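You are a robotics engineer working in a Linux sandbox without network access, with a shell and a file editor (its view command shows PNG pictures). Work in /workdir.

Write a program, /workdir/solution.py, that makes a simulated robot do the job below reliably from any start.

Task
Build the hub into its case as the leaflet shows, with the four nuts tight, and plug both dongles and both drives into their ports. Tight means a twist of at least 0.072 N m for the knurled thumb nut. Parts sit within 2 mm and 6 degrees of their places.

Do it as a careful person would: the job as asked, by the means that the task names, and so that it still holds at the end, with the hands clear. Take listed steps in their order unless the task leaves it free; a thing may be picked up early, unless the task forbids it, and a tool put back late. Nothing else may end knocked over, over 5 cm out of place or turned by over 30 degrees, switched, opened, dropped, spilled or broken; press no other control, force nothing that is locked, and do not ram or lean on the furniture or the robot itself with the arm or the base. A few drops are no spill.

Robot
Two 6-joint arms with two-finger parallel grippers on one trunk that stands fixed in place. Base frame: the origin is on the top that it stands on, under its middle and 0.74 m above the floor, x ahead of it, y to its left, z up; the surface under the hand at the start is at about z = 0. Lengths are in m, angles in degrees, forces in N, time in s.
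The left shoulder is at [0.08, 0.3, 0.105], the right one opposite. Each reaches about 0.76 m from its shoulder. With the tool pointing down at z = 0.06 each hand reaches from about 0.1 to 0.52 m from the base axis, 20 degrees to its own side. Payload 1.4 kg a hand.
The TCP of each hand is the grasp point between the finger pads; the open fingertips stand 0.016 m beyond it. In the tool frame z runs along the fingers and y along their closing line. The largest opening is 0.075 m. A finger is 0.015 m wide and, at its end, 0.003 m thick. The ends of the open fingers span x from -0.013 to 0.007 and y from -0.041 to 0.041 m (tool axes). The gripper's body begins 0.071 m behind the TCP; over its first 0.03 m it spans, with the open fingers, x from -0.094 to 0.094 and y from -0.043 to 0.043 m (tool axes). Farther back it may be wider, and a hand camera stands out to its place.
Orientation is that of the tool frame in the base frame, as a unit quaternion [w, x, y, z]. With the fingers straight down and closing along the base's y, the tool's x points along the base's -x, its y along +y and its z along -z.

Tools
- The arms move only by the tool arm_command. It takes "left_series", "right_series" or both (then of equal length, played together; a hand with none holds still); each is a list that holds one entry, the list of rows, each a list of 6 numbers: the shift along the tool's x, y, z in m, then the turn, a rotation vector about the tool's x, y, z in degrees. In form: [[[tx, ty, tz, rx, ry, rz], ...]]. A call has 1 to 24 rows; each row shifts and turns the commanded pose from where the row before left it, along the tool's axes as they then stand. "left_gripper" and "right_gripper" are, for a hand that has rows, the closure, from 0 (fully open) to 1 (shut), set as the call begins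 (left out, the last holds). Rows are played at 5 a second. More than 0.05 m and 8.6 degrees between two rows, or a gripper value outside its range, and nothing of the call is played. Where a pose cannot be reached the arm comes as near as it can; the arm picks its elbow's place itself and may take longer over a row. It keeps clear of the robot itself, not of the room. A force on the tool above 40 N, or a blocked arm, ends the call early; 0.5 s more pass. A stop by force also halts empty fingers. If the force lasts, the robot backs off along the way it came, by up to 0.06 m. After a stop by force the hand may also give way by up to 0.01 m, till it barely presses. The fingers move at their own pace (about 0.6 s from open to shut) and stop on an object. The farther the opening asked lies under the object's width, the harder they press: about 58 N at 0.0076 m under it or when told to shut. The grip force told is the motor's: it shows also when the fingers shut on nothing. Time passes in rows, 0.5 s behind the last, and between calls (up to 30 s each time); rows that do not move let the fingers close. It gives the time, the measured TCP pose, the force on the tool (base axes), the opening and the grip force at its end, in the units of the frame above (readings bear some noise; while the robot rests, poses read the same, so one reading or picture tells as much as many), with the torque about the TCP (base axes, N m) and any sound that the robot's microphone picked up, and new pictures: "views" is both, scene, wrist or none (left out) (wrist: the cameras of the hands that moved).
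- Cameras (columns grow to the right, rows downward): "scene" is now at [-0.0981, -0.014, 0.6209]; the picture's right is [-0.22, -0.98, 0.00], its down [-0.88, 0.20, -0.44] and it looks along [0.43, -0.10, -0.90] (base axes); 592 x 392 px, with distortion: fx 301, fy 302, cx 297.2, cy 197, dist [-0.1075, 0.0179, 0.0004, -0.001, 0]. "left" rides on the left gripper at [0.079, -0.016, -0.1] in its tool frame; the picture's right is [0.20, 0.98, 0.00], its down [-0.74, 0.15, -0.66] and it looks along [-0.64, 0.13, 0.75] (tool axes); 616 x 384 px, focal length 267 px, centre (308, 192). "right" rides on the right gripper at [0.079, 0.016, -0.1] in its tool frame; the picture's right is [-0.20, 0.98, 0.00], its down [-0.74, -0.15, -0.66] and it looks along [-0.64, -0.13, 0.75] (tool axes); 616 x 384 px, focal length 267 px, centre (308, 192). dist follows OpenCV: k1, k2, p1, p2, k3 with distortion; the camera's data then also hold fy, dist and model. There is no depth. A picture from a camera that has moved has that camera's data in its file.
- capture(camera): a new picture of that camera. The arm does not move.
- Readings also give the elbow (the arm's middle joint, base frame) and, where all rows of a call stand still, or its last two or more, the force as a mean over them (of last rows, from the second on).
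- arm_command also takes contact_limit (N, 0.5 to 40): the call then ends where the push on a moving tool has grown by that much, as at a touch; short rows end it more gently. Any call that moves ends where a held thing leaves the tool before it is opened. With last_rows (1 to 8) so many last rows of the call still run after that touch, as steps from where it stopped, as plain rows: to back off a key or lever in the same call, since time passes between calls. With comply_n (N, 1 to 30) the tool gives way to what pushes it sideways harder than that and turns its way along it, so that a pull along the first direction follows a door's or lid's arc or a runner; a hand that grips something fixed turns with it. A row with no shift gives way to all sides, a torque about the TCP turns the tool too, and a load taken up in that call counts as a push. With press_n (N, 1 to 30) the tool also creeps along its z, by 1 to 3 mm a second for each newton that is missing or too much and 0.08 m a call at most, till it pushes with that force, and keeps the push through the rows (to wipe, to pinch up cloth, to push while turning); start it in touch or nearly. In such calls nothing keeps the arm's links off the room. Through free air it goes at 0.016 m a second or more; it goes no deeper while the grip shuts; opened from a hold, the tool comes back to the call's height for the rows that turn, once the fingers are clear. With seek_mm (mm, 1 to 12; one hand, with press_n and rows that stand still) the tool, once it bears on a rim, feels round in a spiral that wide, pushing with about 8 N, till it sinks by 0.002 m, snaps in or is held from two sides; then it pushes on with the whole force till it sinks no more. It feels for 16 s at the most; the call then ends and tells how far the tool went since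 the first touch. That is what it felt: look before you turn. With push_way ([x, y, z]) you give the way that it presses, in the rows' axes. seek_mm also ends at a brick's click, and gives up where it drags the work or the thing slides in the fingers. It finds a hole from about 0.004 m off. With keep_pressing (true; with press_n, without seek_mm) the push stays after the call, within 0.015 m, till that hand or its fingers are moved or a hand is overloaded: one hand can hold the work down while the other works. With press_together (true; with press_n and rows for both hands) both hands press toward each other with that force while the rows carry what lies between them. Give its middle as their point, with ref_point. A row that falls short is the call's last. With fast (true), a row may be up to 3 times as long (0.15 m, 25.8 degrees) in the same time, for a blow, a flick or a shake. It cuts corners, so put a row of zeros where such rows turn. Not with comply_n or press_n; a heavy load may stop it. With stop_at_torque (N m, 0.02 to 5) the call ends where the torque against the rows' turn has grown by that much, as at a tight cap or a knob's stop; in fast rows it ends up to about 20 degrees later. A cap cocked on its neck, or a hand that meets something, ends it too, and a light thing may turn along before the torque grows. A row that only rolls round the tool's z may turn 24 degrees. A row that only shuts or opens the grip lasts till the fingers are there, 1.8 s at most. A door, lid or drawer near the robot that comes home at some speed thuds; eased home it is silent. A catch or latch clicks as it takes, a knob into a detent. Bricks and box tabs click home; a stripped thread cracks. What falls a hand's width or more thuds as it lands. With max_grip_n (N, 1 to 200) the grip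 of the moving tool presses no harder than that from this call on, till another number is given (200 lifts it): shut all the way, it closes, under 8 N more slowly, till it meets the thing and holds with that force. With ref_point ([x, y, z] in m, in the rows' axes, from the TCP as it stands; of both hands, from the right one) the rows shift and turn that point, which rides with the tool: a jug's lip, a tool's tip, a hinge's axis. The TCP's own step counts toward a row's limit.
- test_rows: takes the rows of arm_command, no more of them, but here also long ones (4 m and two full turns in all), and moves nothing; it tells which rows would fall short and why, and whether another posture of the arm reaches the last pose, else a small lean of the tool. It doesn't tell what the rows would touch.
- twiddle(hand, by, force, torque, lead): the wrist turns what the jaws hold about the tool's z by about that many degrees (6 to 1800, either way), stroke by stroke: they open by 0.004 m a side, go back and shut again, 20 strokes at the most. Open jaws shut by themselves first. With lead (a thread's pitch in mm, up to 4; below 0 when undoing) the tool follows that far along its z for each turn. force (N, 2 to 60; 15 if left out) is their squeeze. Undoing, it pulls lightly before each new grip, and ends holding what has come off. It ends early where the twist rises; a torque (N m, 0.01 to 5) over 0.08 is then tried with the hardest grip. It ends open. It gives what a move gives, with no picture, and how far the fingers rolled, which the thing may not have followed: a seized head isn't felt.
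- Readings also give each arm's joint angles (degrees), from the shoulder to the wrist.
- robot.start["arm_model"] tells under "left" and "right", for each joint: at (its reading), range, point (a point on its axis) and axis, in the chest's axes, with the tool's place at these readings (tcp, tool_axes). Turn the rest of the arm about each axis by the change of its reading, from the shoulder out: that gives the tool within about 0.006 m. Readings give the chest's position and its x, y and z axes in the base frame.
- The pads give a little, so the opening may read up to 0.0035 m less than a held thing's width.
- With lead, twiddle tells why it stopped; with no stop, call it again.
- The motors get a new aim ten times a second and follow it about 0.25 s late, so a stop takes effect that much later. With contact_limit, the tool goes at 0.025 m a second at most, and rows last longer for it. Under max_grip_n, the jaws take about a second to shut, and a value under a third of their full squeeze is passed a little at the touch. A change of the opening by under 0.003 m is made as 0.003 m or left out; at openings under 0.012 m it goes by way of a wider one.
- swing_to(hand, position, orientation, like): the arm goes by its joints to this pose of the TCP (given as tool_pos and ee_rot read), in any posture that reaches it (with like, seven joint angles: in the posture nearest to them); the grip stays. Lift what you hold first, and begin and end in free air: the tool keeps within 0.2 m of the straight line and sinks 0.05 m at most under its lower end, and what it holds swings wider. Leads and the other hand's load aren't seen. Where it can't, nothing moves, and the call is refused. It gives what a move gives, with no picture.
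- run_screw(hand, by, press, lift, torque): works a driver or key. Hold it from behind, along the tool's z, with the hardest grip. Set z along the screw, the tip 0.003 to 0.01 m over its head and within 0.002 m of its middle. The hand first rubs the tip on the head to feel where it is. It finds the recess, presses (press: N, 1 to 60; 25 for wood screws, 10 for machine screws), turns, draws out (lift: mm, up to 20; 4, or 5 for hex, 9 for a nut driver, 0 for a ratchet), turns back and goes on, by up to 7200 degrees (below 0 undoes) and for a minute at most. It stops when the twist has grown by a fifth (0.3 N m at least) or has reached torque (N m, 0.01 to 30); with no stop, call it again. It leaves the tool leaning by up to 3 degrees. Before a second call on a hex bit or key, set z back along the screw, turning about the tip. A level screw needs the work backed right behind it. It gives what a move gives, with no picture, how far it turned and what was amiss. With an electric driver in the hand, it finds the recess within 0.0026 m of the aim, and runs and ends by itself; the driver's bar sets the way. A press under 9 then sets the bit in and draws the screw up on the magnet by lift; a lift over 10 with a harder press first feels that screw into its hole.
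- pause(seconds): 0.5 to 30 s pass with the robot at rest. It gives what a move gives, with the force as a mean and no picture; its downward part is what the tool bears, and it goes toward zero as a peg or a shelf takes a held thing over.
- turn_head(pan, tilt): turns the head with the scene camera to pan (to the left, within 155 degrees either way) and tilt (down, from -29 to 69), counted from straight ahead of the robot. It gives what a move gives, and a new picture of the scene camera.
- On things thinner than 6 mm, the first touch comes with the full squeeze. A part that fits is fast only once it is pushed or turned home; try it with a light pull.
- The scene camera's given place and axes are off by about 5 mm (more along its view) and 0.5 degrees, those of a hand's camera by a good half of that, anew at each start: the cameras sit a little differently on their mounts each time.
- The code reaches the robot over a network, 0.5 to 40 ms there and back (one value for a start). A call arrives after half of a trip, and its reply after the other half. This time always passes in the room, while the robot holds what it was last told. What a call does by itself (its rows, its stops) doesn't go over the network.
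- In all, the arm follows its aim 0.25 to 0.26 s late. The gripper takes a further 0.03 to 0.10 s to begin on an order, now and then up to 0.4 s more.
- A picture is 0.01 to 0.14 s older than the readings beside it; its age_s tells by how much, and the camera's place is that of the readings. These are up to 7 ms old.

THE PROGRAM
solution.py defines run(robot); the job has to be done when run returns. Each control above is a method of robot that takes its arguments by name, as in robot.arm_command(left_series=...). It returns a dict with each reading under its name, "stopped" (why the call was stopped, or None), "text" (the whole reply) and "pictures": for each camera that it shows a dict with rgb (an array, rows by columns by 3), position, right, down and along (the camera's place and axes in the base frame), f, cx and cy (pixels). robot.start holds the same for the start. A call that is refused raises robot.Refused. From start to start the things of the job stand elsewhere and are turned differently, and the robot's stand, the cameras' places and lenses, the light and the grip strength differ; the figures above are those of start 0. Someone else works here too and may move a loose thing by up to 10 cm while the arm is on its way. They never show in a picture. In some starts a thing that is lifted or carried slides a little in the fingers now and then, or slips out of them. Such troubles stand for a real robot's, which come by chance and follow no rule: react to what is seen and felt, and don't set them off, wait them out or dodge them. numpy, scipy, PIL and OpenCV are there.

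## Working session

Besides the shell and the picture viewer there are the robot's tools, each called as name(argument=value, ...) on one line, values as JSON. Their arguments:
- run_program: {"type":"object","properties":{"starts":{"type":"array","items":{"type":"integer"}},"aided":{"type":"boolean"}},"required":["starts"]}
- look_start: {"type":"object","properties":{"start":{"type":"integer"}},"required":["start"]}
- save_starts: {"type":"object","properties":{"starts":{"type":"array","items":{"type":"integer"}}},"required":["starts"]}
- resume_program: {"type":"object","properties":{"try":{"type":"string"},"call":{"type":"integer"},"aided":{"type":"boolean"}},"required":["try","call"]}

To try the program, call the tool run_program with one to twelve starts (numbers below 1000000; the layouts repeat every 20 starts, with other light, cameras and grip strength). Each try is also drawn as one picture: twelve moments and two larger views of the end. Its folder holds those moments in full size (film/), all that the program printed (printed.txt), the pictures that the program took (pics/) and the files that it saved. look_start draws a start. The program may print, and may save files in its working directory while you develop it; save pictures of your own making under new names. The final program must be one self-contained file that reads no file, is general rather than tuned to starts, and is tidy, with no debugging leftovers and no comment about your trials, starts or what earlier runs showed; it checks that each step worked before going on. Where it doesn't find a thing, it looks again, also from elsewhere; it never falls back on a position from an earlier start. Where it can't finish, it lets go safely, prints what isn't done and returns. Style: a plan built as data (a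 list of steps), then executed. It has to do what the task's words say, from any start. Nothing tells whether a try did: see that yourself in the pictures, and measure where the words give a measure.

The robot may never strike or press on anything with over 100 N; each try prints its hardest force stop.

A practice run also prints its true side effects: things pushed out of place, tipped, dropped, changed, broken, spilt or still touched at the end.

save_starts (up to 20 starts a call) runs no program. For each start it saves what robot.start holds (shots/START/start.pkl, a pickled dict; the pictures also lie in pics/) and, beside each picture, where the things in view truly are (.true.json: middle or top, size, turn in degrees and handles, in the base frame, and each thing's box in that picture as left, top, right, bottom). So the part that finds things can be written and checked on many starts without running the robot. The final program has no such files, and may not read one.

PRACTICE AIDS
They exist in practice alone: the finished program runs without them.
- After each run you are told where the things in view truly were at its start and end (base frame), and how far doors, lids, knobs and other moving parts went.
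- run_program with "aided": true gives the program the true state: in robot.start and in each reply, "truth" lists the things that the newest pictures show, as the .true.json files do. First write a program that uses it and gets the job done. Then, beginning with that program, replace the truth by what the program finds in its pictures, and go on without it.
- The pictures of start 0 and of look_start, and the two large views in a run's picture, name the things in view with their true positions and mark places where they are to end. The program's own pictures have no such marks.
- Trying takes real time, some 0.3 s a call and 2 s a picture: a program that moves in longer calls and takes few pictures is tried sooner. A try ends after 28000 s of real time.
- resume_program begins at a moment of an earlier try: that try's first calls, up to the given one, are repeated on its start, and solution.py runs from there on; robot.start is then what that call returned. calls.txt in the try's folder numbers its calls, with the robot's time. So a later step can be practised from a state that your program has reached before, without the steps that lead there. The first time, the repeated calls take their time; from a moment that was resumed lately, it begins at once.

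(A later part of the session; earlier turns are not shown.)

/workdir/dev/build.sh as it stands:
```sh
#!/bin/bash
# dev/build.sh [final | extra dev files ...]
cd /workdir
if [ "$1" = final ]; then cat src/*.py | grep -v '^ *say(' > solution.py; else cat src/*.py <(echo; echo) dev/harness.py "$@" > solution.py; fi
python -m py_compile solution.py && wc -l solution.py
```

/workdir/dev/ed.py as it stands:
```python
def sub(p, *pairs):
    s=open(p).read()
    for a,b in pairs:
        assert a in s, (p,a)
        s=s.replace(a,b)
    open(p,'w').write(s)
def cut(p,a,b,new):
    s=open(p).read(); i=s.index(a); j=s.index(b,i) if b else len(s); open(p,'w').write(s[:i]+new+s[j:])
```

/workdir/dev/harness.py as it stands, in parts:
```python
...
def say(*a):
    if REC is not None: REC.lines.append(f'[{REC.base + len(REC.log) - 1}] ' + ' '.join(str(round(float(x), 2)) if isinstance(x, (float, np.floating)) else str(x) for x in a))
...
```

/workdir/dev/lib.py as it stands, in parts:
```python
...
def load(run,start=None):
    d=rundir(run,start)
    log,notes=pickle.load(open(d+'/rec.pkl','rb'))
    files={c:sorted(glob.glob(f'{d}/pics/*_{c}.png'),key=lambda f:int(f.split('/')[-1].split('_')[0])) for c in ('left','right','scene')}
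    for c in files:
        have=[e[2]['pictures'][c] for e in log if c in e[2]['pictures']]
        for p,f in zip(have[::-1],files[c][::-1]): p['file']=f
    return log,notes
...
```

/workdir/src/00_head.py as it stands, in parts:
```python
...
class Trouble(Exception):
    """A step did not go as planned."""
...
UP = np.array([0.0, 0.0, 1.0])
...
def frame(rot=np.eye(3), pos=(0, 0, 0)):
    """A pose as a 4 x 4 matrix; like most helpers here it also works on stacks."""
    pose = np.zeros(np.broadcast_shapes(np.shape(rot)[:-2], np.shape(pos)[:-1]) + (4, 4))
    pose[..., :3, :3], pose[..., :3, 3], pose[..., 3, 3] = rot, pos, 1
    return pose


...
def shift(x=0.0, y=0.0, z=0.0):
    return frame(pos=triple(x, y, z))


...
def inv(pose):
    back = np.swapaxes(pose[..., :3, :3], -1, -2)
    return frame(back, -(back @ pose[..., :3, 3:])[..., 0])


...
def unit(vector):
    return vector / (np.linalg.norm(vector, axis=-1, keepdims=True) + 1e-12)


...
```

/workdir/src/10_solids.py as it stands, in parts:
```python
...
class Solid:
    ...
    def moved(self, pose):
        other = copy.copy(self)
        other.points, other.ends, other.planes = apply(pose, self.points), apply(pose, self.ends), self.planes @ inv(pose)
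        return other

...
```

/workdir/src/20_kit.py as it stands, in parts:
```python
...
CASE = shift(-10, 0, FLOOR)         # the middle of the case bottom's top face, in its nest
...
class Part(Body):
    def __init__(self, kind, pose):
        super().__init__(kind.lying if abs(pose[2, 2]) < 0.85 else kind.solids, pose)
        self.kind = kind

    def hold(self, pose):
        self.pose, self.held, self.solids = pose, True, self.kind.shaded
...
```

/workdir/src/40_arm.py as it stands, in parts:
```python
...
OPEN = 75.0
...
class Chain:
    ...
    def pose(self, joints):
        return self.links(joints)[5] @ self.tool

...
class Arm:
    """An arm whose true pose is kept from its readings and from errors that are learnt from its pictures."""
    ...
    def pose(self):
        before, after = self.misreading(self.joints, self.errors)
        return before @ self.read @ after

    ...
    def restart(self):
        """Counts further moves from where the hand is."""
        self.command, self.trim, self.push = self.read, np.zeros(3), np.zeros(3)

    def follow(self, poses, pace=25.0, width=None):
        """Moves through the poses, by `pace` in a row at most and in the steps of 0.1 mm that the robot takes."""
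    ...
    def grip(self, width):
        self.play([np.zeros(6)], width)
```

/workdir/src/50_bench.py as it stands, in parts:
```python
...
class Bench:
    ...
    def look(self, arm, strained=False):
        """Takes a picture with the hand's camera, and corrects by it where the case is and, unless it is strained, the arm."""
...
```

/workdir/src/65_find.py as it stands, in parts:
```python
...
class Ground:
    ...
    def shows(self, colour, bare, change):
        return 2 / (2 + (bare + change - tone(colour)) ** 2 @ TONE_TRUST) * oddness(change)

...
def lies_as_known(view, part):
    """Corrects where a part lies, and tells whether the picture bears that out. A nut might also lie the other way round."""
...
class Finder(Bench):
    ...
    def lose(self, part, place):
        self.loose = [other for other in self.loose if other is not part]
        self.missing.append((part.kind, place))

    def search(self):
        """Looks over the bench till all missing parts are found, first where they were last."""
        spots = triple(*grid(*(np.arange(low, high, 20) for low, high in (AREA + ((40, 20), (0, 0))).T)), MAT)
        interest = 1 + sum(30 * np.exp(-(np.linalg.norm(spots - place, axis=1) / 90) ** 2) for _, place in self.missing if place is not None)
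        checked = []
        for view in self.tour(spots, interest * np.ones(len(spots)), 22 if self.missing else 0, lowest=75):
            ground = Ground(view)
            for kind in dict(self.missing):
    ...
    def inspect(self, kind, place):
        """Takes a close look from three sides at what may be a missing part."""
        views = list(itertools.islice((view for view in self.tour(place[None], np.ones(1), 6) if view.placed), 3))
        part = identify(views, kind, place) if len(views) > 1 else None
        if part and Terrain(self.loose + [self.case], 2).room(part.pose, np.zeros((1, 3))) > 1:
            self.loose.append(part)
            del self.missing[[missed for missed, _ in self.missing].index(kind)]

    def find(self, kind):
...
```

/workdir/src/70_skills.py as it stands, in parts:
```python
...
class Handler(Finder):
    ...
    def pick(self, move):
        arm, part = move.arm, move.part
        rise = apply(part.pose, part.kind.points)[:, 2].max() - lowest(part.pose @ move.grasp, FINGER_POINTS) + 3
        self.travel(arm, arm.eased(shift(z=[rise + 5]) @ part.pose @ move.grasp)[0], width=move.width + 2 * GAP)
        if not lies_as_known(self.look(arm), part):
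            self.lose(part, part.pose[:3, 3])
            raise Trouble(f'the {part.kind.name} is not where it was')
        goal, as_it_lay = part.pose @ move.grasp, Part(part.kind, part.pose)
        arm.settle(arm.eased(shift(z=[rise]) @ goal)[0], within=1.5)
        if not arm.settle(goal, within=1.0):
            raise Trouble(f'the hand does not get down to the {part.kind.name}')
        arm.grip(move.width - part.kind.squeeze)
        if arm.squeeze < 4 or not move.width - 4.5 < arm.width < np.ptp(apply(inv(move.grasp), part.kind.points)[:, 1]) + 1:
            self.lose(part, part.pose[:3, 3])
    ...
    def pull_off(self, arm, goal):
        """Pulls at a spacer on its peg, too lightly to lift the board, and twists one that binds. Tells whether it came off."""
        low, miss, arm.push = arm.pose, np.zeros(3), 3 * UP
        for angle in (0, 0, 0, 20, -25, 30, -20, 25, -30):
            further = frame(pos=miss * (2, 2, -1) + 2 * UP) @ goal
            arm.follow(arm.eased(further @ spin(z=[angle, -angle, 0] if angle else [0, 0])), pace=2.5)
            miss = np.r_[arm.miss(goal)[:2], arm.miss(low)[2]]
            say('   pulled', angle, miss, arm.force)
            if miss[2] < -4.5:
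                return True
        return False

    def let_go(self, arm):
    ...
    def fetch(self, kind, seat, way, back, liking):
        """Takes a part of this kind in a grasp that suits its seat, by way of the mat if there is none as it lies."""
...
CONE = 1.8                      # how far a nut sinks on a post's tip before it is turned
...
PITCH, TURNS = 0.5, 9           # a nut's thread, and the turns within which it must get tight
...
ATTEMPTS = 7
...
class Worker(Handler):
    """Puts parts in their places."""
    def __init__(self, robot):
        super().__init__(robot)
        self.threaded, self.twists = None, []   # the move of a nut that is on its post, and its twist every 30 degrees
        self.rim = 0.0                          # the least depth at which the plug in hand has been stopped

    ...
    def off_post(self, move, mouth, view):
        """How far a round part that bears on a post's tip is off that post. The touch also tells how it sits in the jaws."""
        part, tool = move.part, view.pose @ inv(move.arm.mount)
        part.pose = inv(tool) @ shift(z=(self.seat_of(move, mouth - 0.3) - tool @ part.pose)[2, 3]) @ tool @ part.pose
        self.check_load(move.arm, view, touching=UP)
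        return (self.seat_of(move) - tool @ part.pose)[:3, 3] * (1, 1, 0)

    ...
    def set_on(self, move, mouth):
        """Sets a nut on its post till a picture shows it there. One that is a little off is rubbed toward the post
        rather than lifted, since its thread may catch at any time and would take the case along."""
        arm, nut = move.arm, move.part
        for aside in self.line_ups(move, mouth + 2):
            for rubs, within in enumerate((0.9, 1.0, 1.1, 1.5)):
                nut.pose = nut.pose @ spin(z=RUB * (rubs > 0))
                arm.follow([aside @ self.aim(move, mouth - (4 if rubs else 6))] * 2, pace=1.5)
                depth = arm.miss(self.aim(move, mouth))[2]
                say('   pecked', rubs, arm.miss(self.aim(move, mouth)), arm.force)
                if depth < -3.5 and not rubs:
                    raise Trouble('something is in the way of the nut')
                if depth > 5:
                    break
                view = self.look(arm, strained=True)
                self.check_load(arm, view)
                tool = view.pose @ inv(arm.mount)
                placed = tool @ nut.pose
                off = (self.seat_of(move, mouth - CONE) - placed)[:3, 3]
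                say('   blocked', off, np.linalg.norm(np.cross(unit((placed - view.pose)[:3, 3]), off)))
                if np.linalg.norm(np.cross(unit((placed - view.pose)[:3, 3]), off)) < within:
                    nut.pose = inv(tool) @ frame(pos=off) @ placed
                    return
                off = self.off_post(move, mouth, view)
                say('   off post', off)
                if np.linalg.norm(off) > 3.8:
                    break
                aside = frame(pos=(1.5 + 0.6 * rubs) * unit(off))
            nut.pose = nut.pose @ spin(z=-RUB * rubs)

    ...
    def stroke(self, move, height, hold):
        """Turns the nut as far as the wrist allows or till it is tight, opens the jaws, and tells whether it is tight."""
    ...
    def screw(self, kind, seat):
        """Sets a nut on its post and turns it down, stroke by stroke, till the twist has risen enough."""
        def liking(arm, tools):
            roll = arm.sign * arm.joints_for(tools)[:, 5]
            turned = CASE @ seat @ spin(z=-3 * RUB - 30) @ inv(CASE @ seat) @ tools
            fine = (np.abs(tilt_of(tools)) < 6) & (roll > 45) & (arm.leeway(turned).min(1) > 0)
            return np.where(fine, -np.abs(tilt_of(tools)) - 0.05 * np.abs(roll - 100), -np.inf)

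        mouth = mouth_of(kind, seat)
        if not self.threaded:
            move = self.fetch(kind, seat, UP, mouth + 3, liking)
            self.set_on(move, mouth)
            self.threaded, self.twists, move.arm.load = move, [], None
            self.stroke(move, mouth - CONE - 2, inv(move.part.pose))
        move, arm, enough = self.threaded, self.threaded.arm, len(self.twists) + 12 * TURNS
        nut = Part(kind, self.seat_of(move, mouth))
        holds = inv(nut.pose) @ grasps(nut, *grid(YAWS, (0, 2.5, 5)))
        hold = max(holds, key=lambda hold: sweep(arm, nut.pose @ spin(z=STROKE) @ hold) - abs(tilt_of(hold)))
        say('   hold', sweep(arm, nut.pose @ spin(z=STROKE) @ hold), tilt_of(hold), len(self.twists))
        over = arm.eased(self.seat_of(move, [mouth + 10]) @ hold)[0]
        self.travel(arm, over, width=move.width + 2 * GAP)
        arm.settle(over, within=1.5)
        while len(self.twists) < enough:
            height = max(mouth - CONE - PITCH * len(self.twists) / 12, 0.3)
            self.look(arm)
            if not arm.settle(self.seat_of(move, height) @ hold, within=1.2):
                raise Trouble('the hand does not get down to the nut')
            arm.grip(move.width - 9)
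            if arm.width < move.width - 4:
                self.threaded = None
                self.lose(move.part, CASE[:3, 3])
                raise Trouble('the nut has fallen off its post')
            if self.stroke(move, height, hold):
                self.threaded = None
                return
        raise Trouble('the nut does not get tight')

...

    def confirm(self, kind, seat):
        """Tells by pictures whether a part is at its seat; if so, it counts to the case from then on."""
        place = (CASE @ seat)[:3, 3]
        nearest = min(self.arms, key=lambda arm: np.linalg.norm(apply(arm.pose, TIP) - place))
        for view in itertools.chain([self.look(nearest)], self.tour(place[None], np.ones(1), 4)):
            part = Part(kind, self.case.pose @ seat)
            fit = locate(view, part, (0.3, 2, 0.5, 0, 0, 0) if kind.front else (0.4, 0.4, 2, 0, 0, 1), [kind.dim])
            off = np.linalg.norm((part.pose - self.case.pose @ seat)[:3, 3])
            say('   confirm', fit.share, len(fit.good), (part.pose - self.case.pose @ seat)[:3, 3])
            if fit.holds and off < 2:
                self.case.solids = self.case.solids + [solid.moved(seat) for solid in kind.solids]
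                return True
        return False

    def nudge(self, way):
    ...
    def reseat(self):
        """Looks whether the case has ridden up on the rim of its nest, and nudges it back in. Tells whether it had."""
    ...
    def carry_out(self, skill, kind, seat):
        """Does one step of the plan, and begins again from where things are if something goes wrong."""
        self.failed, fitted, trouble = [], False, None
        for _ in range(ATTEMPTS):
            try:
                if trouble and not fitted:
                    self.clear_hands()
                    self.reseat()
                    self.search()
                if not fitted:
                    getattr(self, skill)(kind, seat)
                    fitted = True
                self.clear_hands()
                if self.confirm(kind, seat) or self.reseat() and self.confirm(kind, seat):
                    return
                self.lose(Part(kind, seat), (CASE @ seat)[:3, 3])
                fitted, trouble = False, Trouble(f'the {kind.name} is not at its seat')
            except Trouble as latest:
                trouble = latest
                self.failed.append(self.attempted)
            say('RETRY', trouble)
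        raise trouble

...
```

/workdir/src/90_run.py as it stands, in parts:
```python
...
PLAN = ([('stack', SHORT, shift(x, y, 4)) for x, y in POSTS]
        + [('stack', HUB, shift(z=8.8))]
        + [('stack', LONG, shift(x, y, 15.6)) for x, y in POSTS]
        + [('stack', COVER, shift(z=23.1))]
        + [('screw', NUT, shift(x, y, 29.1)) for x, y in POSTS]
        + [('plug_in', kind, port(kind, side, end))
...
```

View /tmp/s.png

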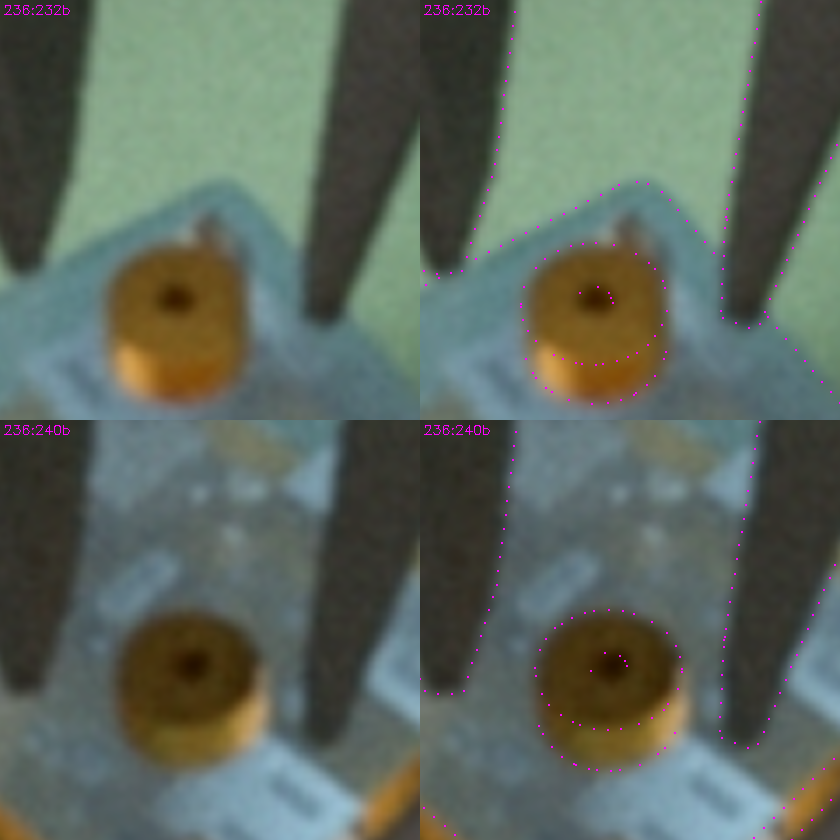

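```bash
cd /workdir; cat > /tmp/e.py <<'EOF'
exec(open('/workdir/dev/ed.py').read())
sub('src/70_skills.py',
("""        if not lies_as_known(self.look(arm), part):
""","""        if not (lies_as_known(self.look(arm), part) or part.found_again):
"""),
("""                if depth < -3.5 and not rubs:
                    raise Trouble('something is in the way of the nut')
                if depth > 5:
""","""                if depth > 5:
"""),
("""                    return
                off = self.off_post(move, mouth, view)
                say('   off post', off)
""","""                    return
                if depth < -3.5:
                    raise Trouble('something is in the way of the nut')
                off = self.off_post(move, mouth, view)
                say('   off post', off)
"""),
("""        if not self.threaded:
            move = self.fetch(kind, seat, UP, mouth + 3, liking)
            self.set_on(move, mouth)
            self.threaded, self.twists, move.arm.load = move, [], None
            self.stroke(move, mouth - CONE - 2, inv(move.part.pose))
        move, arm, enough = self.threaded, self.threaded.arm, len(self.twists) + 12 * TURNS
""","""        if self.screwing and self.shows(kind, shift(z=1.5) @ seat):     # the attempt before has left the nut on its post
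            self.strike_off(kind, (CASE @ seat)[:3, 3], 40)
        else:
            self.screwing = None
            self.screwing, self.twists = self.fetch(kind, seat, UP, mouth + 3, liking), []
            self.set_on(self.screwing, mouth)
            self.screwing.arm.load = None
            self.stroke(self.screwing, mouth - CONE - 2, inv(self.screwing.part.pose))
        move, arm, enough = self.screwing, self.screwing.arm, len(self.twists) + 12 * TURNS
"""),
("""                self.threaded = None
                self.lose(move.part, CASE[:3, 3])
                raise Trouble('the nut has fallen off its post')
            if self.stroke(move, height, hold):
                self.threaded = None
                return
""","""                self.lose(move.part, nut.pose[:3, 3])
                raise Trouble('the nut has fallen off its post')
            if self.stroke(move, height, hold):
                return
"""),
("""        self.threaded, self.twists = None, []   # the move of a nut that is on its post, and its twist every 30 degrees
""","""        self.screwing, self.twists = None, []   # the move of the nut in work, and its twist every 30 degrees
"""),
("""    def confirm(self, kind, seat):
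        \"\"\"Tells by pictures whether a part is at its seat; if so, it counts to the case from then on.\"\"\"
""","""    def shows(self, kind, seat):
        \"\"\"Tells by pictures whether a part of this kind is at the seat.\"\"\"
"""),
("""                self.case.solids = self.case.solids + [solid.moved(seat) for solid in kind.solids]
                return True
        return False
""","""                return True
        return False
"""),
("""        self.failed, fitted, trouble = [], False, None
""","""        self.failed, self.screwing, fitted, trouble = [], None, False, None
"""),
("""                if self.confirm(kind, seat) or self.reseat() and self.confirm(kind, seat):
                    return
""","""                if self.shows(kind, seat) or self.reseat() and self.shows(kind, seat):
                    self.case.solids = self.case.solids + [solid.moved(seat) for solid in kind.solids]
                    return
"""))
sub('src/65_find.py',
("""        self.missing.append((part.kind, place))
""","""        self.missing.append((part.kind, place))

    def strike_off(self, kind, place, reach=np.inf):
        \"\"\"Takes the part of this kind that was lost nearest to the place off the missing ones, and tells how near that was.\"\"\"
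        gaps = [np.inf if other is not kind else 1000 if last is None else np.linalg.norm(last - place) for other, last in self.missing]
        if gaps and min(gaps) < reach:
            del self.missing[np.argmin(gaps)]
        return min(gaps, default=np.inf)
"""),
("""            del self.missing[[missed for missed, _ in self.missing].index(kind)]
""","""            part.found_again = self.strike_off(kind, part.pose[:3, 3]) < 2
"""))
sub('src/20_kit.py',
("""        self.kind = kind

    def hold""","""        self.kind, self.found_again = kind, False   # just where a single picture had failed to show it

    def hold"""))
EOF
python3 /tmp/e.py; grep -n "confirm\|threaded" src/*.py dev/harness.py; sed -n 86,140p dev/harness.py; grep -n "has_lost_load" -B2 -A6 src/40_arm.py | head -70
```

```text
src/70_skills.py:394:            say('   confirm', fit.share, len(fit.good), (part.pose - self.case.pose @ seat)[:3, 3])
dev/harness.py:74:    if REC is not None and sys._getframe(1).f_code.co_name in ('lies_as_known', 'confirm'):
wrap(Arm, 'find_mount', after=lambda s, r: say('  mount', s.side, s.mount[:3, 3], LAST['fit'].share))
wrap(Bench, 'get_bearings', after=lambda s, r, arm: say('  errors', arm.errors[:24]))
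for _n in ('fly', 'put_down', 'stack', 'screw', 'plug_in', 'fetch', 'stopover', 'find', 'pick', 'clear_hands'): wrap(Worker, _n)
RESUME = None
def checkpoint(worker, index):
    say('CHECKPOINT', index); open(f'state_{index}_{REC.base + len(REC.log) - 1}.bin', 'wb').write(dumps(worker))
def dev_run(robot):
    if RESUME:
        first, REC.base, data = RESUME; worker = loads(_b64.b64decode(data), robot); first = FIRST or first
    else:
        first = 0; worker = Worker(robot); worker.prepare()
    say('MISSING', [k.name for k, _ in worker.missing])
    try:
        for index, step in list(enumerate(PLAN))[first:STOP]:
            checkpoint(worker, index); say('STEP', index, step[0], step[1].name, step[2][:3, 3])
            worker.carry_out(*step)
        checkpoint(worker, STOP or 18)
    finally:
        if STOP is None: worker.finish()
STOP = FIRST = None
def run(robot):
    global REC
    REC = Rec(robot); t = _time.process_time()
    try: dev_run(REC)
    except Trouble as e: say('ENDED', e)
    except Exception: say(_tb.format_exc()[-900:])
    say('cpu', _time.process_time() - t); REC.save(); print('\n'.join([l for l in REC.lines if 'RETRY' in l or 'ENDED' in l or 'Error' in l or 'MISSING [\'' in l][-6:] + [l for l in REC.lines if 'STEP' in l][-1:])[-600:])
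237-            if np.linalg.norm(self.mate.force) < 6:
238-                self.mate.restart()
239:        if self.has_lost_load:
240-            raise Trouble(f'the {self.load.kind.name} has slipped out of the fingers')
241-        if cut_short:
242-            raise Trouble(f'the {self.side} arm did not get through')
243-
244-    @property
245:    def has_lost_load(self):
246-        return self.load is not None and self.squeeze < 2 and self.width < self.asked_width + 1.5
247-
248-    @property
249-    def twisting(self):
250-        """How hard (N m) the hand twists clockwise, as seen from above: the mean of its reading and of what the wrist's lag tells."""
251-        lag = self.sign * (self.joints - self.chain.solve(self.command))[5]
```

```bash
cd /workdir; sed -i "s/('lies_as_known', 'confirm')/('lies_as_known', 'shows')/" dev/harness.py
cat > dev/x_post.py <<'EOF'
_F = dict(dice=None, steps=(), armed=None)
_carry = Worker.carry_out
def carry_out(self, skill, kind, seat):
    index = [k for k, s in enumerate(PLAN) if s[2] is seat][0]
    if _F['dice'] is None:
        _F['dice'] = d = np.random.default_rng(int(abs(self.arms[0].base[0, 3]) * 1e4))
        _F['steps'] = {10: 'post', 11: d.choice(['cover', 'regrip'])}
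    _F['armed'] = _F['steps'].get(index)
    _carry(self, skill, kind, seat)
Worker.carry_out = carry_out
_approach = Arm.approach
def approach(self, goal, back):
    if _F['armed'] and self.load:
        how, _F['armed'] = _F['armed'], None
        if how == 'post':
            _approach(self, goal, back)
            self.follow([shift(z=-_F['dice'].uniform(2, 7)) @ goal] * 2, pace=1.5)
        else:
            way = unit((CASE[:3, 3] - goal[:3, 3]) * (1, 1, 0))
            self.follow([frame(pos=way * _F['dice'].uniform(8, 16) + (0, 0, 3 if how == 'cover' else -1.5)) @ goal] * 2, pace=4)
        say('INJECT', how, (self.pose @ self.load.pose)[:3, 3])
        self.robot.arm_command(**{f'{self.side}_series': [[[0.0] * 6]], f'{self.side}_gripper': max(0, 1 - (self.width + 8) / OPEN)})
        if how != 'regrip':
            self.robot.arm_command(**{f'{self.side}_series': [[[0.0, 0.0, -0.006, 0.0, 0.0, 0.0]] * 3]})
        try: self.grip(self.asked_width)
        finally: self.restart()
        say('INJECT NOT NOTICED')
        self.follow([shift(z=6) @ goal] * 2, pace=3)
    _approach(self, goal, back)
Arm.approach = approach
STOP = 12; ATTEMPTS = 4
EOF
cp -r src old/src_053; dev/build.sh dev/x_post.py; sed -n 150,243p src/40_arm.py
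```

```text
2035 solution.py
            joints = self.chain.solve(reading)
        return self.chain.pose(joints - self.GIVE * self.torques(joints)[1])

    def joints_for(self, poses):
        before, _ = self.misreading(self.joints, self.errors)
        bent = self.errors[self.OFFSET] + self.errors[self.SAG] * self.torques(self.joints).sum(0)
        return self.chain.solve(inv(before) @ poses @ inv(twist(self.errors[self.TOOL]))) - bent

    def between(self, goal, shares):
        """Poses on the way to the goal: the fingertips go round the arm's foot, and the hand turns as the joints would turn it."""
        ends = np.array([self.pose, goal])
        first, last = self.joints_for(ends)
        turned = self.chain.pose(first + np.outer(shares, last - first))
        fixes = twist_of(inv(self.base @ turned[[0, -1]]) @ ends)
        turned = self.base @ turned @ twist(fixes[0] + np.outer(shares, fixes[1] - fixes[0]))
        tips = apply(ends, TIP) - self.foot
        first, last = np.c_[heading(tips), np.linalg.norm(tips[:, :2], axis=1), tips[:, 2]]
        angles, radii, heights = (first + np.outer(shares, last - first)).T
        return frame(turned[:, :3, :3], self.foot + (spin(z=angles) @ shift(radii, 0, heights))[:, :3, 3]) @ frame(pos=-TIP)

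    def eased(self, poses):
        """The poses, rolled back and leant outward about the fingertips as far as the arm needs to reach them."""
        rolls, tips = self.joints_for(poses)[:, 5], apply(poses, TIP)
        excess = rolls - np.clip(rolls, *(self.chain.range[5] + (3, -3)))
        poses = poses @ spin(z=-excess * (self.chain.axes[5] @ self.chain.tool[:3, 2]))
        step = frame(turn(1.5 * unit(np.cross(tips - self.foot, UP))), tips) @ frame(pos=-tips)
        for _ in range(40):
            short = self.leeway(poses)[:, 2:4].min(1) < LEEWAY
            if not short.any():
                break
            poses[short] = step[short] @ poses[short]
        return poses

    def leeway(self, poses):
        """How far each joint stays from its limits at these poses and, last, the hand from its own shoulder and the other one."""
        joints = self.joints_for(poses)
        limits = np.minimum(joints - self.chain.range[:, 0] - (0, 0, 12, 0, 8, 2), self.chain.range[:, 1] - joints - (0, 0, 15, 0, 8, 2))
        away = apply(poses, BULGES[:, :3]) - self.foot
        away[..., 2] = np.maximum(away[..., 2] - 36, 0)
        apart = (apply(poses, np.outer((0, -130, -260), UP)) - self.mate.foot)[..., :2]
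        return np.c_[limits, (np.linalg.norm(away, axis=-1) - BULGES[:, 3]).min(-1) / 2, (np.linalg.norm(apart, axis=-1).min(-1) - 135) / 10]

    def camera_spread(self):
        """How far the camera may be off (the root of its covariance), and how the errors go with that."""
        before, after = self.misreading(self.joints, self.errors + 0.01 * np.eye(len(self.errors)))
        slopes = twist_of(inv(self.pose @ self.mount) @ before @ self.read @ after @ self.mount) / 0.01
        spread = np.linalg.cholesky(slopes.T @ self.doubt @ slopes + self.PICTURE_NOISE)
        return spread, self.doubt @ slopes @ np.linalg.inv(spread).T

    def learn(self, fit):
        """Takes in a fit in which this arm's view was the first free thing."""
        gain = self.camera_spread()[1]
        self.errors = self.errors + gain @ fit.values[:6]
        self.doubt = self.doubt - gain @ (np.eye(6) - fit.covariance[:6, :6]) @ gain.T

    def unsettle(self, distance, strained=False):
        """Allows for the board having slid that far, and for the arm being bent by a push."""
        self.doubt[self.FOOT, self.FOOT] += np.diag([distance, distance, 0, 0, 0, distance / 5]) ** 2
        self.doubt[self.PASSING, self.PASSING] += strained * np.diag([0.15, 0.15, 0.15, 0.4, 0.4, 0.4]) ** 2

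    def capture(self):
        return View(self.robot.capture(camera=self.side)['pictures'][self.side], self.pose @ self.mount, self.mount)

    def find_mount(self):
        """Finds where the camera sits on the hand from the outlines of the fingers at three openings."""
        backdrop = Body([box((-900, 100), (-900, 900), (60, 61), TABLE, sharp=False)])
        spread = (2, 2, 4, 0.2, 0.2, 0.2)
        for width, reaches in ((OPEN, (14, 9, 5, 3, 2)), (12, (4, 3, 2)), (40, (3, 2))):
            self.grip(width)
            view, pair = self.capture(), [Body(finger.solids, finger.pose) for finger in fingers(self.width)]
            view.pose = self.mount
            fit = Fit(view, pair + [backdrop], pair, {view: spread}, reaches, gap=2)
            self.mount, spread = view.pose, fit.roots[0] @ np.linalg.cholesky(fit.covariance)

    def play(self, rows, width=None):
        request = {f'{self.side}_series': [(np.array(rows) * (0.001, 0.001, 0.001, 1, 1, 1)).tolist()]}
        if width is not None:
            self.asked_width = float(np.clip(width, 0, OPEN))
            request[f'{self.side}_gripper'] = 1 - self.asked_width / OPEN
        reply = self.take(self.robot.arm_command(**request))
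        self.heard += str(reply.get('heard', ''))
        for row in rows:
            self.command = self.command @ twist(row)
        cut_short = reply['stopped'] or any('reach' in key or 'would meet' in key for key in reply)
        if cut_short:
            self.restart()
            self.mate.take(reply)
            if np.linalg.norm(self.mate.force) < 6:
                self.mate.restart()
        if self.has_lost_load:
            raise Trouble(f'the {self.load.kind.name} has slipped out of the fingers')
        if cut_short:
            raise Trouble(f'the {self.side} arm did not get through')
```

run_program(starts=[236,237,239,240,241,243,248,253], aided=true)

```text
start 236: the program ran to its end; ended at 1852 s after 872 calls; force stops 0; side effects: none; picture: runs/053_start236/film.png
truly, at the start (base frame, m): soldered hub middle [0.321, 0.08, 0.028], turned -90.0 degrees; case cover middle [0.321, -0.19, 0.026], turned -90.0 degrees; knurled thumb nut middle [0.467, -0.097, 0.015], turned 168.0 degrees; short dongle middle [0.399, 0.055, 0.023], turned -90.0 degrees; long drive middle [0.387, -0.21, 0.023], turned -90.0 degrees; short dongle middle [0.399, -0.165, 0.023], turned -90.0 degrees; long drive middle [0.387, 0.1, 0.023], turned -90.0 degrees; yellow towel middle [0.311, 0.331, 0.022], its own corners [[0.363, 0.442, 0.007], [0.267, 0.43, 0.001], [0.25, 0.373, 0.009], [0.389, 0.239, 0.001]], 20% lying open; case bottom middle [0.311, -0.055, 0.043], turned -90.0 degrees; case kit board middle [0.321, -0.055, 0.015], turned -90.0 degrees; hub case leaflet middle [0.586, -0.055, 0.133], turned -90.0 degrees; teal t-shirt middle [0.268, -0.629, 0.046], its own corners (two of the hem, then the upper outer ends) [[0.169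, -0.586, 0.002], [0.201, -0.605, 0.001], [0.171, -0.669, 0.03], [0.171, -0.654, 0.004]], the middle of its top edge [0.326, -0.65, 0.078], 12% lying open
truly, at the end (base frame, m): soldered hub middle [0.311, -0.055, 0.044], turned -91.0 degrees; case cover middle [0.311, -0.055, 0.055], turned -91.0 degrees; long spacer middle [0.288, -0.032, 0.047], turned 127.0 degrees; short spacer middle [0.334, -0.032, 0.036], turned -35.0 degrees; long spacer middle [0.334, -0.032, 0.047], turned 36.0 degrees; short spacer middle [0.288, -0.032, 0.036], turned -28.0 degrees; long spacer middle [0.288, -0.078, 0.047], turned -44.0 degrees; long spacer middle [0.334, -0.079, 0.047], turned 8.0 degrees; knurled thumb nut middle [0.281, 0.09, 0.015], turned 134.0 degrees; knurled thumb nut middle [0.288, -0.031, 0.061], turned 56.0 degrees; knurled thumb nut middle [0.467, -0.097, 0.015], turned 168.0 degrees; knurled thumb nut middle [0.287, -0.078, 0.061], turned -121.0 degrees; short dongle middle [0.399, 0.055, 0.023], turned -90.0 degrees; long drive middle [0.387, -0.21, 0.023], turned -90.0 degrees; short dongle middle [0.399, -0.165, 0.023], turned -90.0 degrees; long drive middle [0.387, 0.1, 0.023], turned -90.0 degrees
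[372] RETRY the long spacer is not well taken
[404] RETRY the hand does not get down to the long spacer
[493] RETRY the nut has slipped out of the fingers
[718] STEP 11 screw nut [-23.4  23.4  29.1]

start 237: the program ran to its end; ended at 1948 s after 880 calls; force stops 0; side effects: hc nut0 is still touched; picture: runs/053_start237/film.png
truly, at the start (base frame, m): soldered hub middle [0.271, 0.18, 0.028], turned -90.0 degrees; case cover middle [0.271, -0.09, 0.026], turned -90.0 degrees; knurled thumb nut middle [0.399, 0.208, 0.015], turned -152.0 degrees; knurled thumb nut middle [0.279, 0.117, 0.015], turned -86.0 degrees; short dongle middle [0.349, 0.155, 0.023], turned -90.0 degrees; long drive middle [0.337, -0.11, 0.023], turned -90.0 degrees; short dongle middle [0.349, -0.065, 0.023], turned -90.0 degrees; long drive middle [0.337, 0.2, 0.023], turned -90.0 degrees; yellow towel middle [0.261, 0.431, 0.022], its own corners [[0.313, 0.542, 0.007], [0.217, 0.53, 0.001], [0.2, 0.473, 0.009], [0.339, 0.339, 0.001]], 20% lying open; hub case leaflet middle [0.543, 0.1, 0.133], turned -89.0 degrees; teal t-shirt middle [0.218, -0.529, 0.046], its own corners (two of the hem, then the upper outer ends) [[0.119, -0.486, 0.002], [0.151, -0.505, 0.001], [0.121, -0.569, 0.03], [0.121, -0.554, 0.004]], the middle of its top edge [0.276, -0.55, 0.078], 12% lying open; case bottom middle [0.261, 0.045, 0.043], turned -90.0 degrees; case kit board middle [0.271, 0.045, 0.015], turned -90.0 degrees
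truly, at the end (base frame, m): soldered hub middle [0.261, 0.045, 0.044], turned -90.0 degrees; case cover middle [0.257, 0.05, 0.057], turned -102.0 degrees; short spacer middle [0.238, 0.022, 0.036], turned -67.0 degrees; long spacer middle [0.284, 0.069, 0.048], turned 95.0 degrees; short spacer middle [0.238, 0.068, 0.036], turned 146.0 degrees; long spacer middle [0.237, 0.022, 0.048], turned 10.0 degrees; long spacer middle [0.284, 0.022, 0.048], turned -116.0 degrees; long spacer middle [0.238, 0.068, 0.048], turned 66.0 degrees; knurled thumb nut middle [0.24, 0.022, 0.068], turned -71.0 degrees; knurled thumb nut middle [0.399, 0.208, 0.015], turned -152.0 degrees; knurled thumb nut middle [0.238, 0.022, 0.059], turned -81.0 degrees; short dongle middle [0.349, 0.155, 0.023], turned -90.0 degrees; long drive middle [0.337, -0.11, 0.023], turned -90.0 degrees; short dongle middle [0.349, -0.065, 0.023], turned -90.0 degrees; long drive middle [0.337, 0.2, 0.023], turned -90.0 degrees; case bottom middle [0.261, 0.045, 0.043], turned -90.0 degrees
[415] RETRY the nut has slipped out of the fingers
[766] RETRY the nut does not get tight
[823] RETRY something is in the way of the nut
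[880] RETRY something is in the way of the nut
[880] ENDED something is in the way of the nut
[394] STEP 10 screw nut [-23.4 -23.4  29.1]

start 239: the program ran to its end; ended at 1855 s after 867 calls; force stops 0; side effects: none; picture: runs/053_start239/film.png
truly, at the start (base frame, m): soldered hub middle [0.371, 0.23, 0.028], turned -90.0 degrees; case cover middle [0.371, -0.04, 0.026], turned -90.0 degrees; knurled thumb nut middle [0.411, 0.322, 0.006], turned 0.0 degrees; knurled thumb nut middle [0.425, 0.15, 0.015], turned -168.0 degrees; short dongle middle [0.449, 0.205, 0.023], turned -90.0 degrees; long drive middle [0.437, -0.06, 0.023], turned -90.0 degrees; short dongle middle [0.449, -0.015, 0.023], turned -90.0 degrees; long drive middle [0.437, 0.25, 0.023], turned -90.0 degrees; teal t-shirt middle [0.318, -0.479, 0.046], its own corners (two of the hem, then the upper outer ends) [[0.219, -0.436, 0.002], [0.251, -0.455, 0.001], [0.221, -0.519, 0.03], [0.221, -0.504, 0.004]], the middle of its top edge [0.376, -0.5, 0.078], 12% lying open; yellow towel middle [0.361, 0.481, 0.022], its own corners [[0.413, 0.592, 0.007], [0.317, 0.58, 0.001], [0.3, 0.523, 0.009], [0.439, 0.389, 0.001]], 20% lying open; case bottom middle [0.361, 0.095, 0.043], turned -90.0 degrees; case kit board middle [0.371, 0.095, 0.015], turned -90.0 degrees; hub case leaflet middle [0.636, 0.095, 0.133], turned -90.0 degrees
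truly, at the end (base frame, m): soldered hub middle [0.361, 0.095, 0.044], turned -91.0 degrees; case cover middle [0.361, 0.095, 0.055], turned -91.0 degrees; short spacer middle [0.338, 0.118, 0.036], turned 26.0 degrees; long spacer middle [0.384, 0.071, 0.047], turned -142.0 degrees; short spacer middle [0.338, 0.072, 0.036], turned 116.0 degrees; long spacer middle [0.338, 0.072, 0.047], turned 10.0 degrees; long spacer middle [0.338, 0.118, 0.047], turned 81.0 degrees; long spacer middle [0.385, 0.118, 0.047], turned 92.0 degrees; knurled thumb nut middle [0.411, 0.322, 0.006], turned 0.0 degrees; knurled thumb nut middle [0.418, 0.032, 0.015], turned 175.0 degrees; knurled thumb nut middle [0.338, 0.119, 0.061], turned -75.0 degrees; knurled thumb nut middle [0.337, 0.072, 0.061], turned 102.0 degrees; short dongle middle [0.449, 0.205, 0.023], turned -90.0 degrees; long drive middle [0.437, -0.06, 0.023], turned -90.0 degrees; short dongle middle [0.449, -0.015, 0.023], turned -90.0 degrees; long drive middle [0.437, 0.25, 0.023], turned -90.0 degrees
[416] RETRY the nut has slipped out of the fingers
[689] RETRY the nut has slipped out of the fingers
[670] STEP 11 screw nut [-23.4  23.4  29.1]

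start 240: the program ran to its end; ended at 2081 s after 964 calls; force stops 0; side effects: none; picture: runs/053_start240/film.png
truly, at the start (base frame, m): soldered hub middle [0.321, 0.18, 0.028], turned -90.0 degrees; case cover middle [0.321, -0.09, 0.026], turned -90.0 degrees; knurled thumb nut middle [0.428, 0.233, 0.015], turned 5.0 degrees; knurled thumb nut middle [0.441, 0.162, 0.015], turned -59.0 degrees; short dongle middle [0.399, 0.155, 0.023], turned -90.0 degrees; long drive middle [0.387, -0.11, 0.023], turned -90.0 degrees; short dongle middle [0.399, -0.065, 0.023], turned -90.0 degrees; long drive middle [0.387, 0.2, 0.023], turned -90.0 degrees; yellow towel middle [0.311, 0.431, 0.022], its own corners [[0.363, 0.542, 0.007], [0.267, 0.53, 0.001], [0.25, 0.473, 0.009], [0.389, 0.339, 0.001]], 20% lying open; teal t-shirt middle [0.268, -0.529, 0.046], its own corners (two of the hem, then the upper outer ends) [[0.169, -0.486, 0.002], [0.201, -0.505, 0.001], [0.171, -0.569, 0.03], [0.171, -0.554, 0.004]], the middle of its top edge [0.326, -0.55, 0.078], 12% lying open; case bottom middle [0.311, 0.045, 0.043], turned -90.0 degrees; case kit board middle [0.321, 0.045, 0.015], turned -90.0 degrees; hub case leaflet middle [0.593, 0.047, 0.133], turned -91.0 degrees
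truly, at the end (base frame, m): soldered hub middle [0.311, 0.045, 0.044], turned -91.0 degrees; case cover middle [0.312, 0.045, 0.055], turned -91.0 degrees; short spacer middle [0.289, 0.069, 0.036], turned 135.0 degrees; long spacer middle [0.334, 0.021, 0.047], turned 12.0 degrees; long spacer middle [0.335, 0.068, 0.047], turned 82.0 degrees; long spacer middle [0.288, 0.022, 0.047], turned 150.0 degrees; long spacer middle [0.289, 0.069, 0.047], turned -156.0 degrees; knurled thumb nut middle [0.288, 0.069, 0.061], turned -120.0 degrees; knurled thumb nut middle [0.288, 0.022, 0.061], turned -15.0 degrees; knurled thumb nut middle [0.335, 0.091, 0.015], turned 38.0 degrees; knurled thumb nut middle [0.441, 0.162, 0.015], turned -59.0 degrees; short dongle middle [0.399, 0.155, 0.023], turned -90.0 degrees; long drive middle [0.387, -0.11, 0.023], turned -90.0 degrees; short dongle middle [0.399, -0.065, 0.023], turned -90.0 degrees; long drive middle [0.387, 0.2, 0.023], turned -90.0 degrees; case bottom middle [0.311, 0.045, 0.043], turned -91.0 degrees
[173] MISSING ['long spacer']
[520] RETRY the nut has slipped out of the fingers
[793] RETRY the nut has slipped out of the fingers
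[775] STEP 11 screw nut [-23.4  23.4  29.1]

start 241: the program ran to its end; ended at 1682 s after 841 calls; force stops 0; side effects: none; picture: runs/053_start241/film.png
truly, at the start (base frame, m): soldered hub middle [0.371, 0.23, 0.028], turned -90.0 degrees; case cover middle [0.371, -0.04, 0.026], turned -90.0 degrees; knurled thumb nut middle [0.405, -0.131, 0.006], turned 0.0 degrees; short dongle middle [0.449, 0.205, 0.023], turned -90.0 degrees; long drive middle [0.437, -0.06, 0.023], turned -90.0 degrees; short dongle middle [0.449, -0.015, 0.023], turned -90.0 degrees; long drive middle [0.437, 0.25, 0.023], turned -90.0 degrees; yellow towel middle [0.361, 0.481, 0.022], its own corners [[0.413, 0.592, 0.007], [0.317, 0.58, 0.001], [0.3, 0.523, 0.009], [0.439, 0.389, 0.001]], 20% lying open; teal t-shirt middle [0.318, -0.479, 0.046], its own corners (two of the hem, then the upper outer ends) [[0.219, -0.436, 0.002], [0.251, -0.455, 0.001], [0.221, -0.519, 0.03], [0.221, -0.504, 0.004]], the middle of its top edge [0.376, -0.5, 0.078], 12% lying open; case bottom middle [0.361, 0.095, 0.043], turned -90.0 degrees; case kit board middle [0.371, 0.095, 0.015], turned -90.0 degrees; hub case leaflet middle [0.645, 0.082, 0.133], turned -91.0 degrees
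truly, at the end (base frame, m): soldered hub middle [0.361, 0.095, 0.044], turned -91.0 degrees; case cover middle [0.362, 0.095, 0.055], turned -91.0 degrees; short spacer middle [0.338, 0.118, 0.036], turned 13.0 degrees; long spacer middle [0.338, 0.118, 0.047], turned 156.0 degrees; short spacer middle [0.385, 0.118, 0.036], turned -31.0 degrees; long spacer middle [0.385, 0.118, 0.047], turned -61.0 degrees; knurled thumb nut middle [0.498, 0.017, 0.015], turned 91.0 degrees; knurled thumb nut middle [0.405, -0.131, 0.006], turned 0.0 degrees; knurled thumb nut middle [0.338, 0.119, 0.061], turned -88.0 degrees; short dongle middle [0.449, 0.205, 0.023], turned -90.0 degrees; long drive middle [0.437, -0.06, 0.023], turned -90.0 degrees; short dongle middle [0.449, -0.015, 0.023], turned -90.0 degrees; long drive middle [0.437, 0.25, 0.023], turned -90.0 degrees; case bottom middle [0.361, 0.095, 0.043], turned -91.0 degrees; case kit board middle [0.371, 0.095, 0.015], turned -90.0 degrees; teal t-shirt middle [0.318, -0.479, 0.046], its own corners (two of the hem, then the upper outer ends) [[0.219, -0.436, 0.002], [0.251, -0.455, 0.001], [0.221, -0.519, 0.03], [0.221, -0.504, 0.004]], the middle of its top edge [0.376, -0.5, 0.078], 12% lying open
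[346] RETRY the long spacer is not well taken
[421] RETRY the nut has slipped out of the fingers
[667] RETRY the nut has slipped out of the fingers
[650] STEP 11 screw nut [-23.4  23.4  29.1]

start 243: the program ran to its end; ended at 1733 s after 821 calls; force stops 0; side effects: none; picture: runs/053_start243/film.png
truly, at the start (base frame, m): soldered hub middle [0.371, 0.08, 0.028], turned -90.0 degrees; case cover middle [0.371, -0.19, 0.026], turned -90.0 degrees; knurled thumb nut middle [0.389, -0.108, 0.015], turned -18.0 degrees; knurled thumb nut middle [0.366, 0.045, 0.015], turned -178.0 degrees; short dongle middle [0.449, 0.055, 0.023], turned -90.0 degrees; long drive middle [0.437, -0.21, 0.023], turned -90.0 degrees; short dongle middle [0.449, -0.165, 0.023], turned -90.0 degrees; long drive middle [0.437, 0.1, 0.023], turned -90.0 degrees; yellow towel middle [0.361, 0.331, 0.022], its own corners [[0.413, 0.442, 0.007], [0.317, 0.43, 0.001], [0.3, 0.373, 0.009], [0.439, 0.239, 0.001]], 20% lying open; case bottom middle [0.361, -0.055, 0.043], turned -90.0 degrees; case kit board middle [0.371, -0.055, 0.015], turned -90.0 degrees; teal t-shirt middle [0.318, -0.629, 0.046], its own corners (two of the hem, then the upper outer ends) [[0.219, -0.586, 0.002], [0.251, -0.605, 0.001], [0.221, -0.669, 0.03], [0.221, -0.654, 0.004]], the middle of its top edge [0.376, -0.65, 0.078], 12% lying open; hub case leaflet middle [0.64, -0.036, 0.133], turned -89.0 degrees
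truly, at the end (base frame, m): soldered hub middle [0.361, -0.055, 0.044], turned -91.0 degrees; case cover middle [0.361, -0.055, 0.055], turned -91.0 degrees; long spacer middle [0.338, -0.078, 0.047], turned -22.0 degrees; short spacer middle [0.337, -0.078, 0.036], turned -119.0 degrees; long spacer middle [0.384, -0.079, 0.047], turned -22.0 degrees; short spacer middle [0.384, -0.078, 0.036], turned -120.0 degrees; long spacer middle [0.338, -0.031, 0.047], turned 114.0 degrees; short spacer middle [0.338, -0.031, 0.036], turned -28.0 degrees; long spacer middle [0.385, -0.032, 0.047], turned 46.0 degrees; knurled thumb nut middle [0.389, -0.108, 0.015], turned -18.0 degrees; knurled thumb nut middle [0.528, -0.218, 0.006], turned 72.0 degrees; knurled thumb nut middle [0.337, -0.078, 0.061], turned 45.0 degrees; knurled thumb nut middle [0.338, -0.031, 0.061], turned 118.0 degrees; short dongle middle [0.449, 0.055, 0.023], turned -90.0 degrees; long drive middle [0.437, -0.21, 0.023], turned -90.0 degrees; short dongle middle [0.449, -0.165, 0.023], turned -90.0 degrees
[412] RETRY the nut has slipped out of the fingers
[641] RETRY the nut has slipped out of the fingers
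[623] STEP 11 screw nut [-23.4  23.4  29.1]

start 248: the program ran to its end; ended at 1870 s after 858 calls; force stops 0; side effects: none; picture: runs/053_start248/film.png
truly, at the start (base frame, m): soldered hub middle [0.321, 0.23, 0.028], turned -90.0 degrees; case cover middle [0.321, -0.04, 0.026], turned -90.0 degrees; knurled thumb nut middle [0.441, -0.118, 0.015], turned 109.0 degrees; knurled thumb nut middle [0.293, 0.271, 0.015], turned 70.0 degrees; knurled thumb nut middle [0.349, 0.147, 0.015], turned -77.0 degrees; knurled thumb nut middle [0.437, 0.273, 0.015], turned -2.0 degrees; short dongle middle [0.399, 0.205, 0.023], turned -90.0 degrees; long drive middle [0.387, -0.06, 0.023], turned -90.0 degrees; short dongle middle [0.399, -0.015, 0.023], turned -90.0 degrees; long drive middle [0.387, 0.25, 0.023], turned -90.0 degrees; yellow towel middle [0.311, 0.481, 0.022], its own corners [[0.363, 0.592, 0.007], [0.267, 0.58, 0.001], [0.25, 0.523, 0.009], [0.389, 0.389, 0.001]], 20% lying open; teal t-shirt middle [0.268, -0.479, 0.046], its own corners (two of the hem, then the upper outer ends) [[0.169, -0.436, 0.002], [0.201, -0.455, 0.001], [0.171, -0.519, 0.03], [0.171, -0.504, 0.004]], the middle of its top edge [0.326, -0.5, 0.078], 12% lying open; case bottom middle [0.311, 0.095, 0.043], turned -90.0 degrees; case kit board middle [0.321, 0.095, 0.015], turned -90.0 degrees; hub case leaflet middle [0.589, 0.106, 0.133], turned -91.0 degrees
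truly, at the end (base frame, m): soldered hub middle [0.311, 0.095, 0.044], turned -91.0 degrees; case cover middle [0.311, 0.095, 0.055], turned -91.0 degrees; short spacer middle [0.288, 0.119, 0.036], turned 35.0 degrees; long spacer middle [0.287, 0.072, 0.047], turned -91.0 degrees; long spacer middle [0.288, 0.119, 0.047], turned -148.0 degrees; long spacer middle [0.335, 0.118, 0.047], turned 110.0 degrees; long spacer middle [0.334, 0.072, 0.047], turned -24.0 degrees; knurled thumb nut middle [0.441, -0.118, 0.015], turned 109.0 degrees; knurled thumb nut middle [0.287, 0.072, 0.061], turned 72.0 degrees; knurled thumb nut middle [0.288, 0.119, 0.061], turned -120.0 degrees; short dongle middle [0.399, 0.205, 0.023], turned -90.0 degrees; long drive middle [0.387, -0.06, 0.023], turned -90.0 degrees; short dongle middle [0.399, -0.015, 0.023], turned -90.0 degrees; long drive middle [0.387, 0.25, 0.023], turned -90.0 degrees; case bottom middle [0.311, 0.095, 0.043], turned -91.0 degrees; case kit board middle [0.321, 0.095, 0.015], turned -90.0 degrees
[422] RETRY the nut has slipped out of the fingers
[684] RETRY the nut has slipped out of the fingers
[664] STEP 11 screw nut [-23.4  23.4  29.1]

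start 253: the program ran to its end; ended at 2247 s after 911 calls; force stops 0; side effects: none; picture: runs/053_start253/film.png
truly, at the start (base frame, m): soldered hub middle [0.371, 0.03, 0.028], turned -90.0 degrees; case cover middle [0.371, -0.24, 0.026], turned -90.0 degrees; knurled thumb nut middle [0.439, -0.163, 0.015], turned 142.0 degrees; knurled thumb nut middle [0.463, 0.15, 0.006], turned 149.0 degrees; short dongle middle [0.449, 0.005, 0.023], turned -90.0 degrees; long drive middle [0.437, -0.26, 0.023], turned -90.0 degrees; short dongle middle [0.449, -0.215, 0.023], turned -90.0 degrees; long drive middle [0.437, 0.05, 0.023], turned -90.0 degrees; yellow towel middle [0.361, 0.281, 0.022], its own corners [[0.413, 0.392, 0.007], [0.317, 0.38, 0.001], [0.3, 0.323, 0.009], [0.439, 0.189, 0.001]], 20% lying open; case bottom middle [0.361, -0.105, 0.043], turned -90.0 degrees; case kit board middle [0.371, -0.105, 0.015], turned -90.0 degrees; hub case leaflet middle [0.638, -0.082, 0.133], turned -90.0 degrees; teal t-shirt middle [0.318, -0.679, 0.046], its own corners (two of the hem, then the upper outer ends) [[0.219, -0.636, 0.002], [0.251, -0.655, 0.001], [0.221, -0.719, 0.03], [0.221, -0.704, 0.004]], the middle of its top edge [0.376, -0.7, 0.078], 12% lying open; blue test lead middle [0.393, 0.72, 0.002]
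truly, at the end (base frame, m): soldered hub middle [0.361, -0.105, 0.044], turned -90.0 degrees; case cover middle [0.371, -0.24, 0.026], turned -90.0 degrees; short spacer middle [0.384, -0.128, 0.036], turned -160.0 degrees; long spacer middle [0.338, -0.128, 0.047], turned 37.0 degrees; short spacer middle [0.385, -0.082, 0.036], turned -107.0 degrees; long spacer middle [0.385, -0.128, 0.047], turned -58.0 degrees; long spacer middle [0.338, -0.081, 0.048], turned -96.0 degrees; long spacer middle [0.384, -0.07, 0.036], turned -153.0 degrees; knurled thumb nut middle [0.426, -0.08, 0.015], turned 120.0 degrees; knurled thumb nut middle [0.421, -0.038, 0.015], turned -92.0 degrees; knurled thumb nut middle [0.463, 0.15, 0.006], turned 149.0 degrees; short dongle middle [0.449, 0.005, 0.023], turned -90.0 degrees; long drive middle [0.437, -0.26, 0.023], turned -90.0 degrees; short dongle middle [0.449, -0.215, 0.023], turned -90.0 degrees; long drive middle [0.437, 0.05, 0.023], turned -90.0 degrees; hub case leaflet middle [0.638, -0.082, 0.133], turned -90.0 degrees
[361] RETRY the long spacer is not at its seat
[533] RETRY the long spacer is not to be found
[720] RETRY the long spacer is not to be found
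[911] RETRY the long spacer is not to be found
[911] ENDED the long spacer is not to be found
[304] STEP 8 stack long spacer [23.4 23.4 15.6]
```

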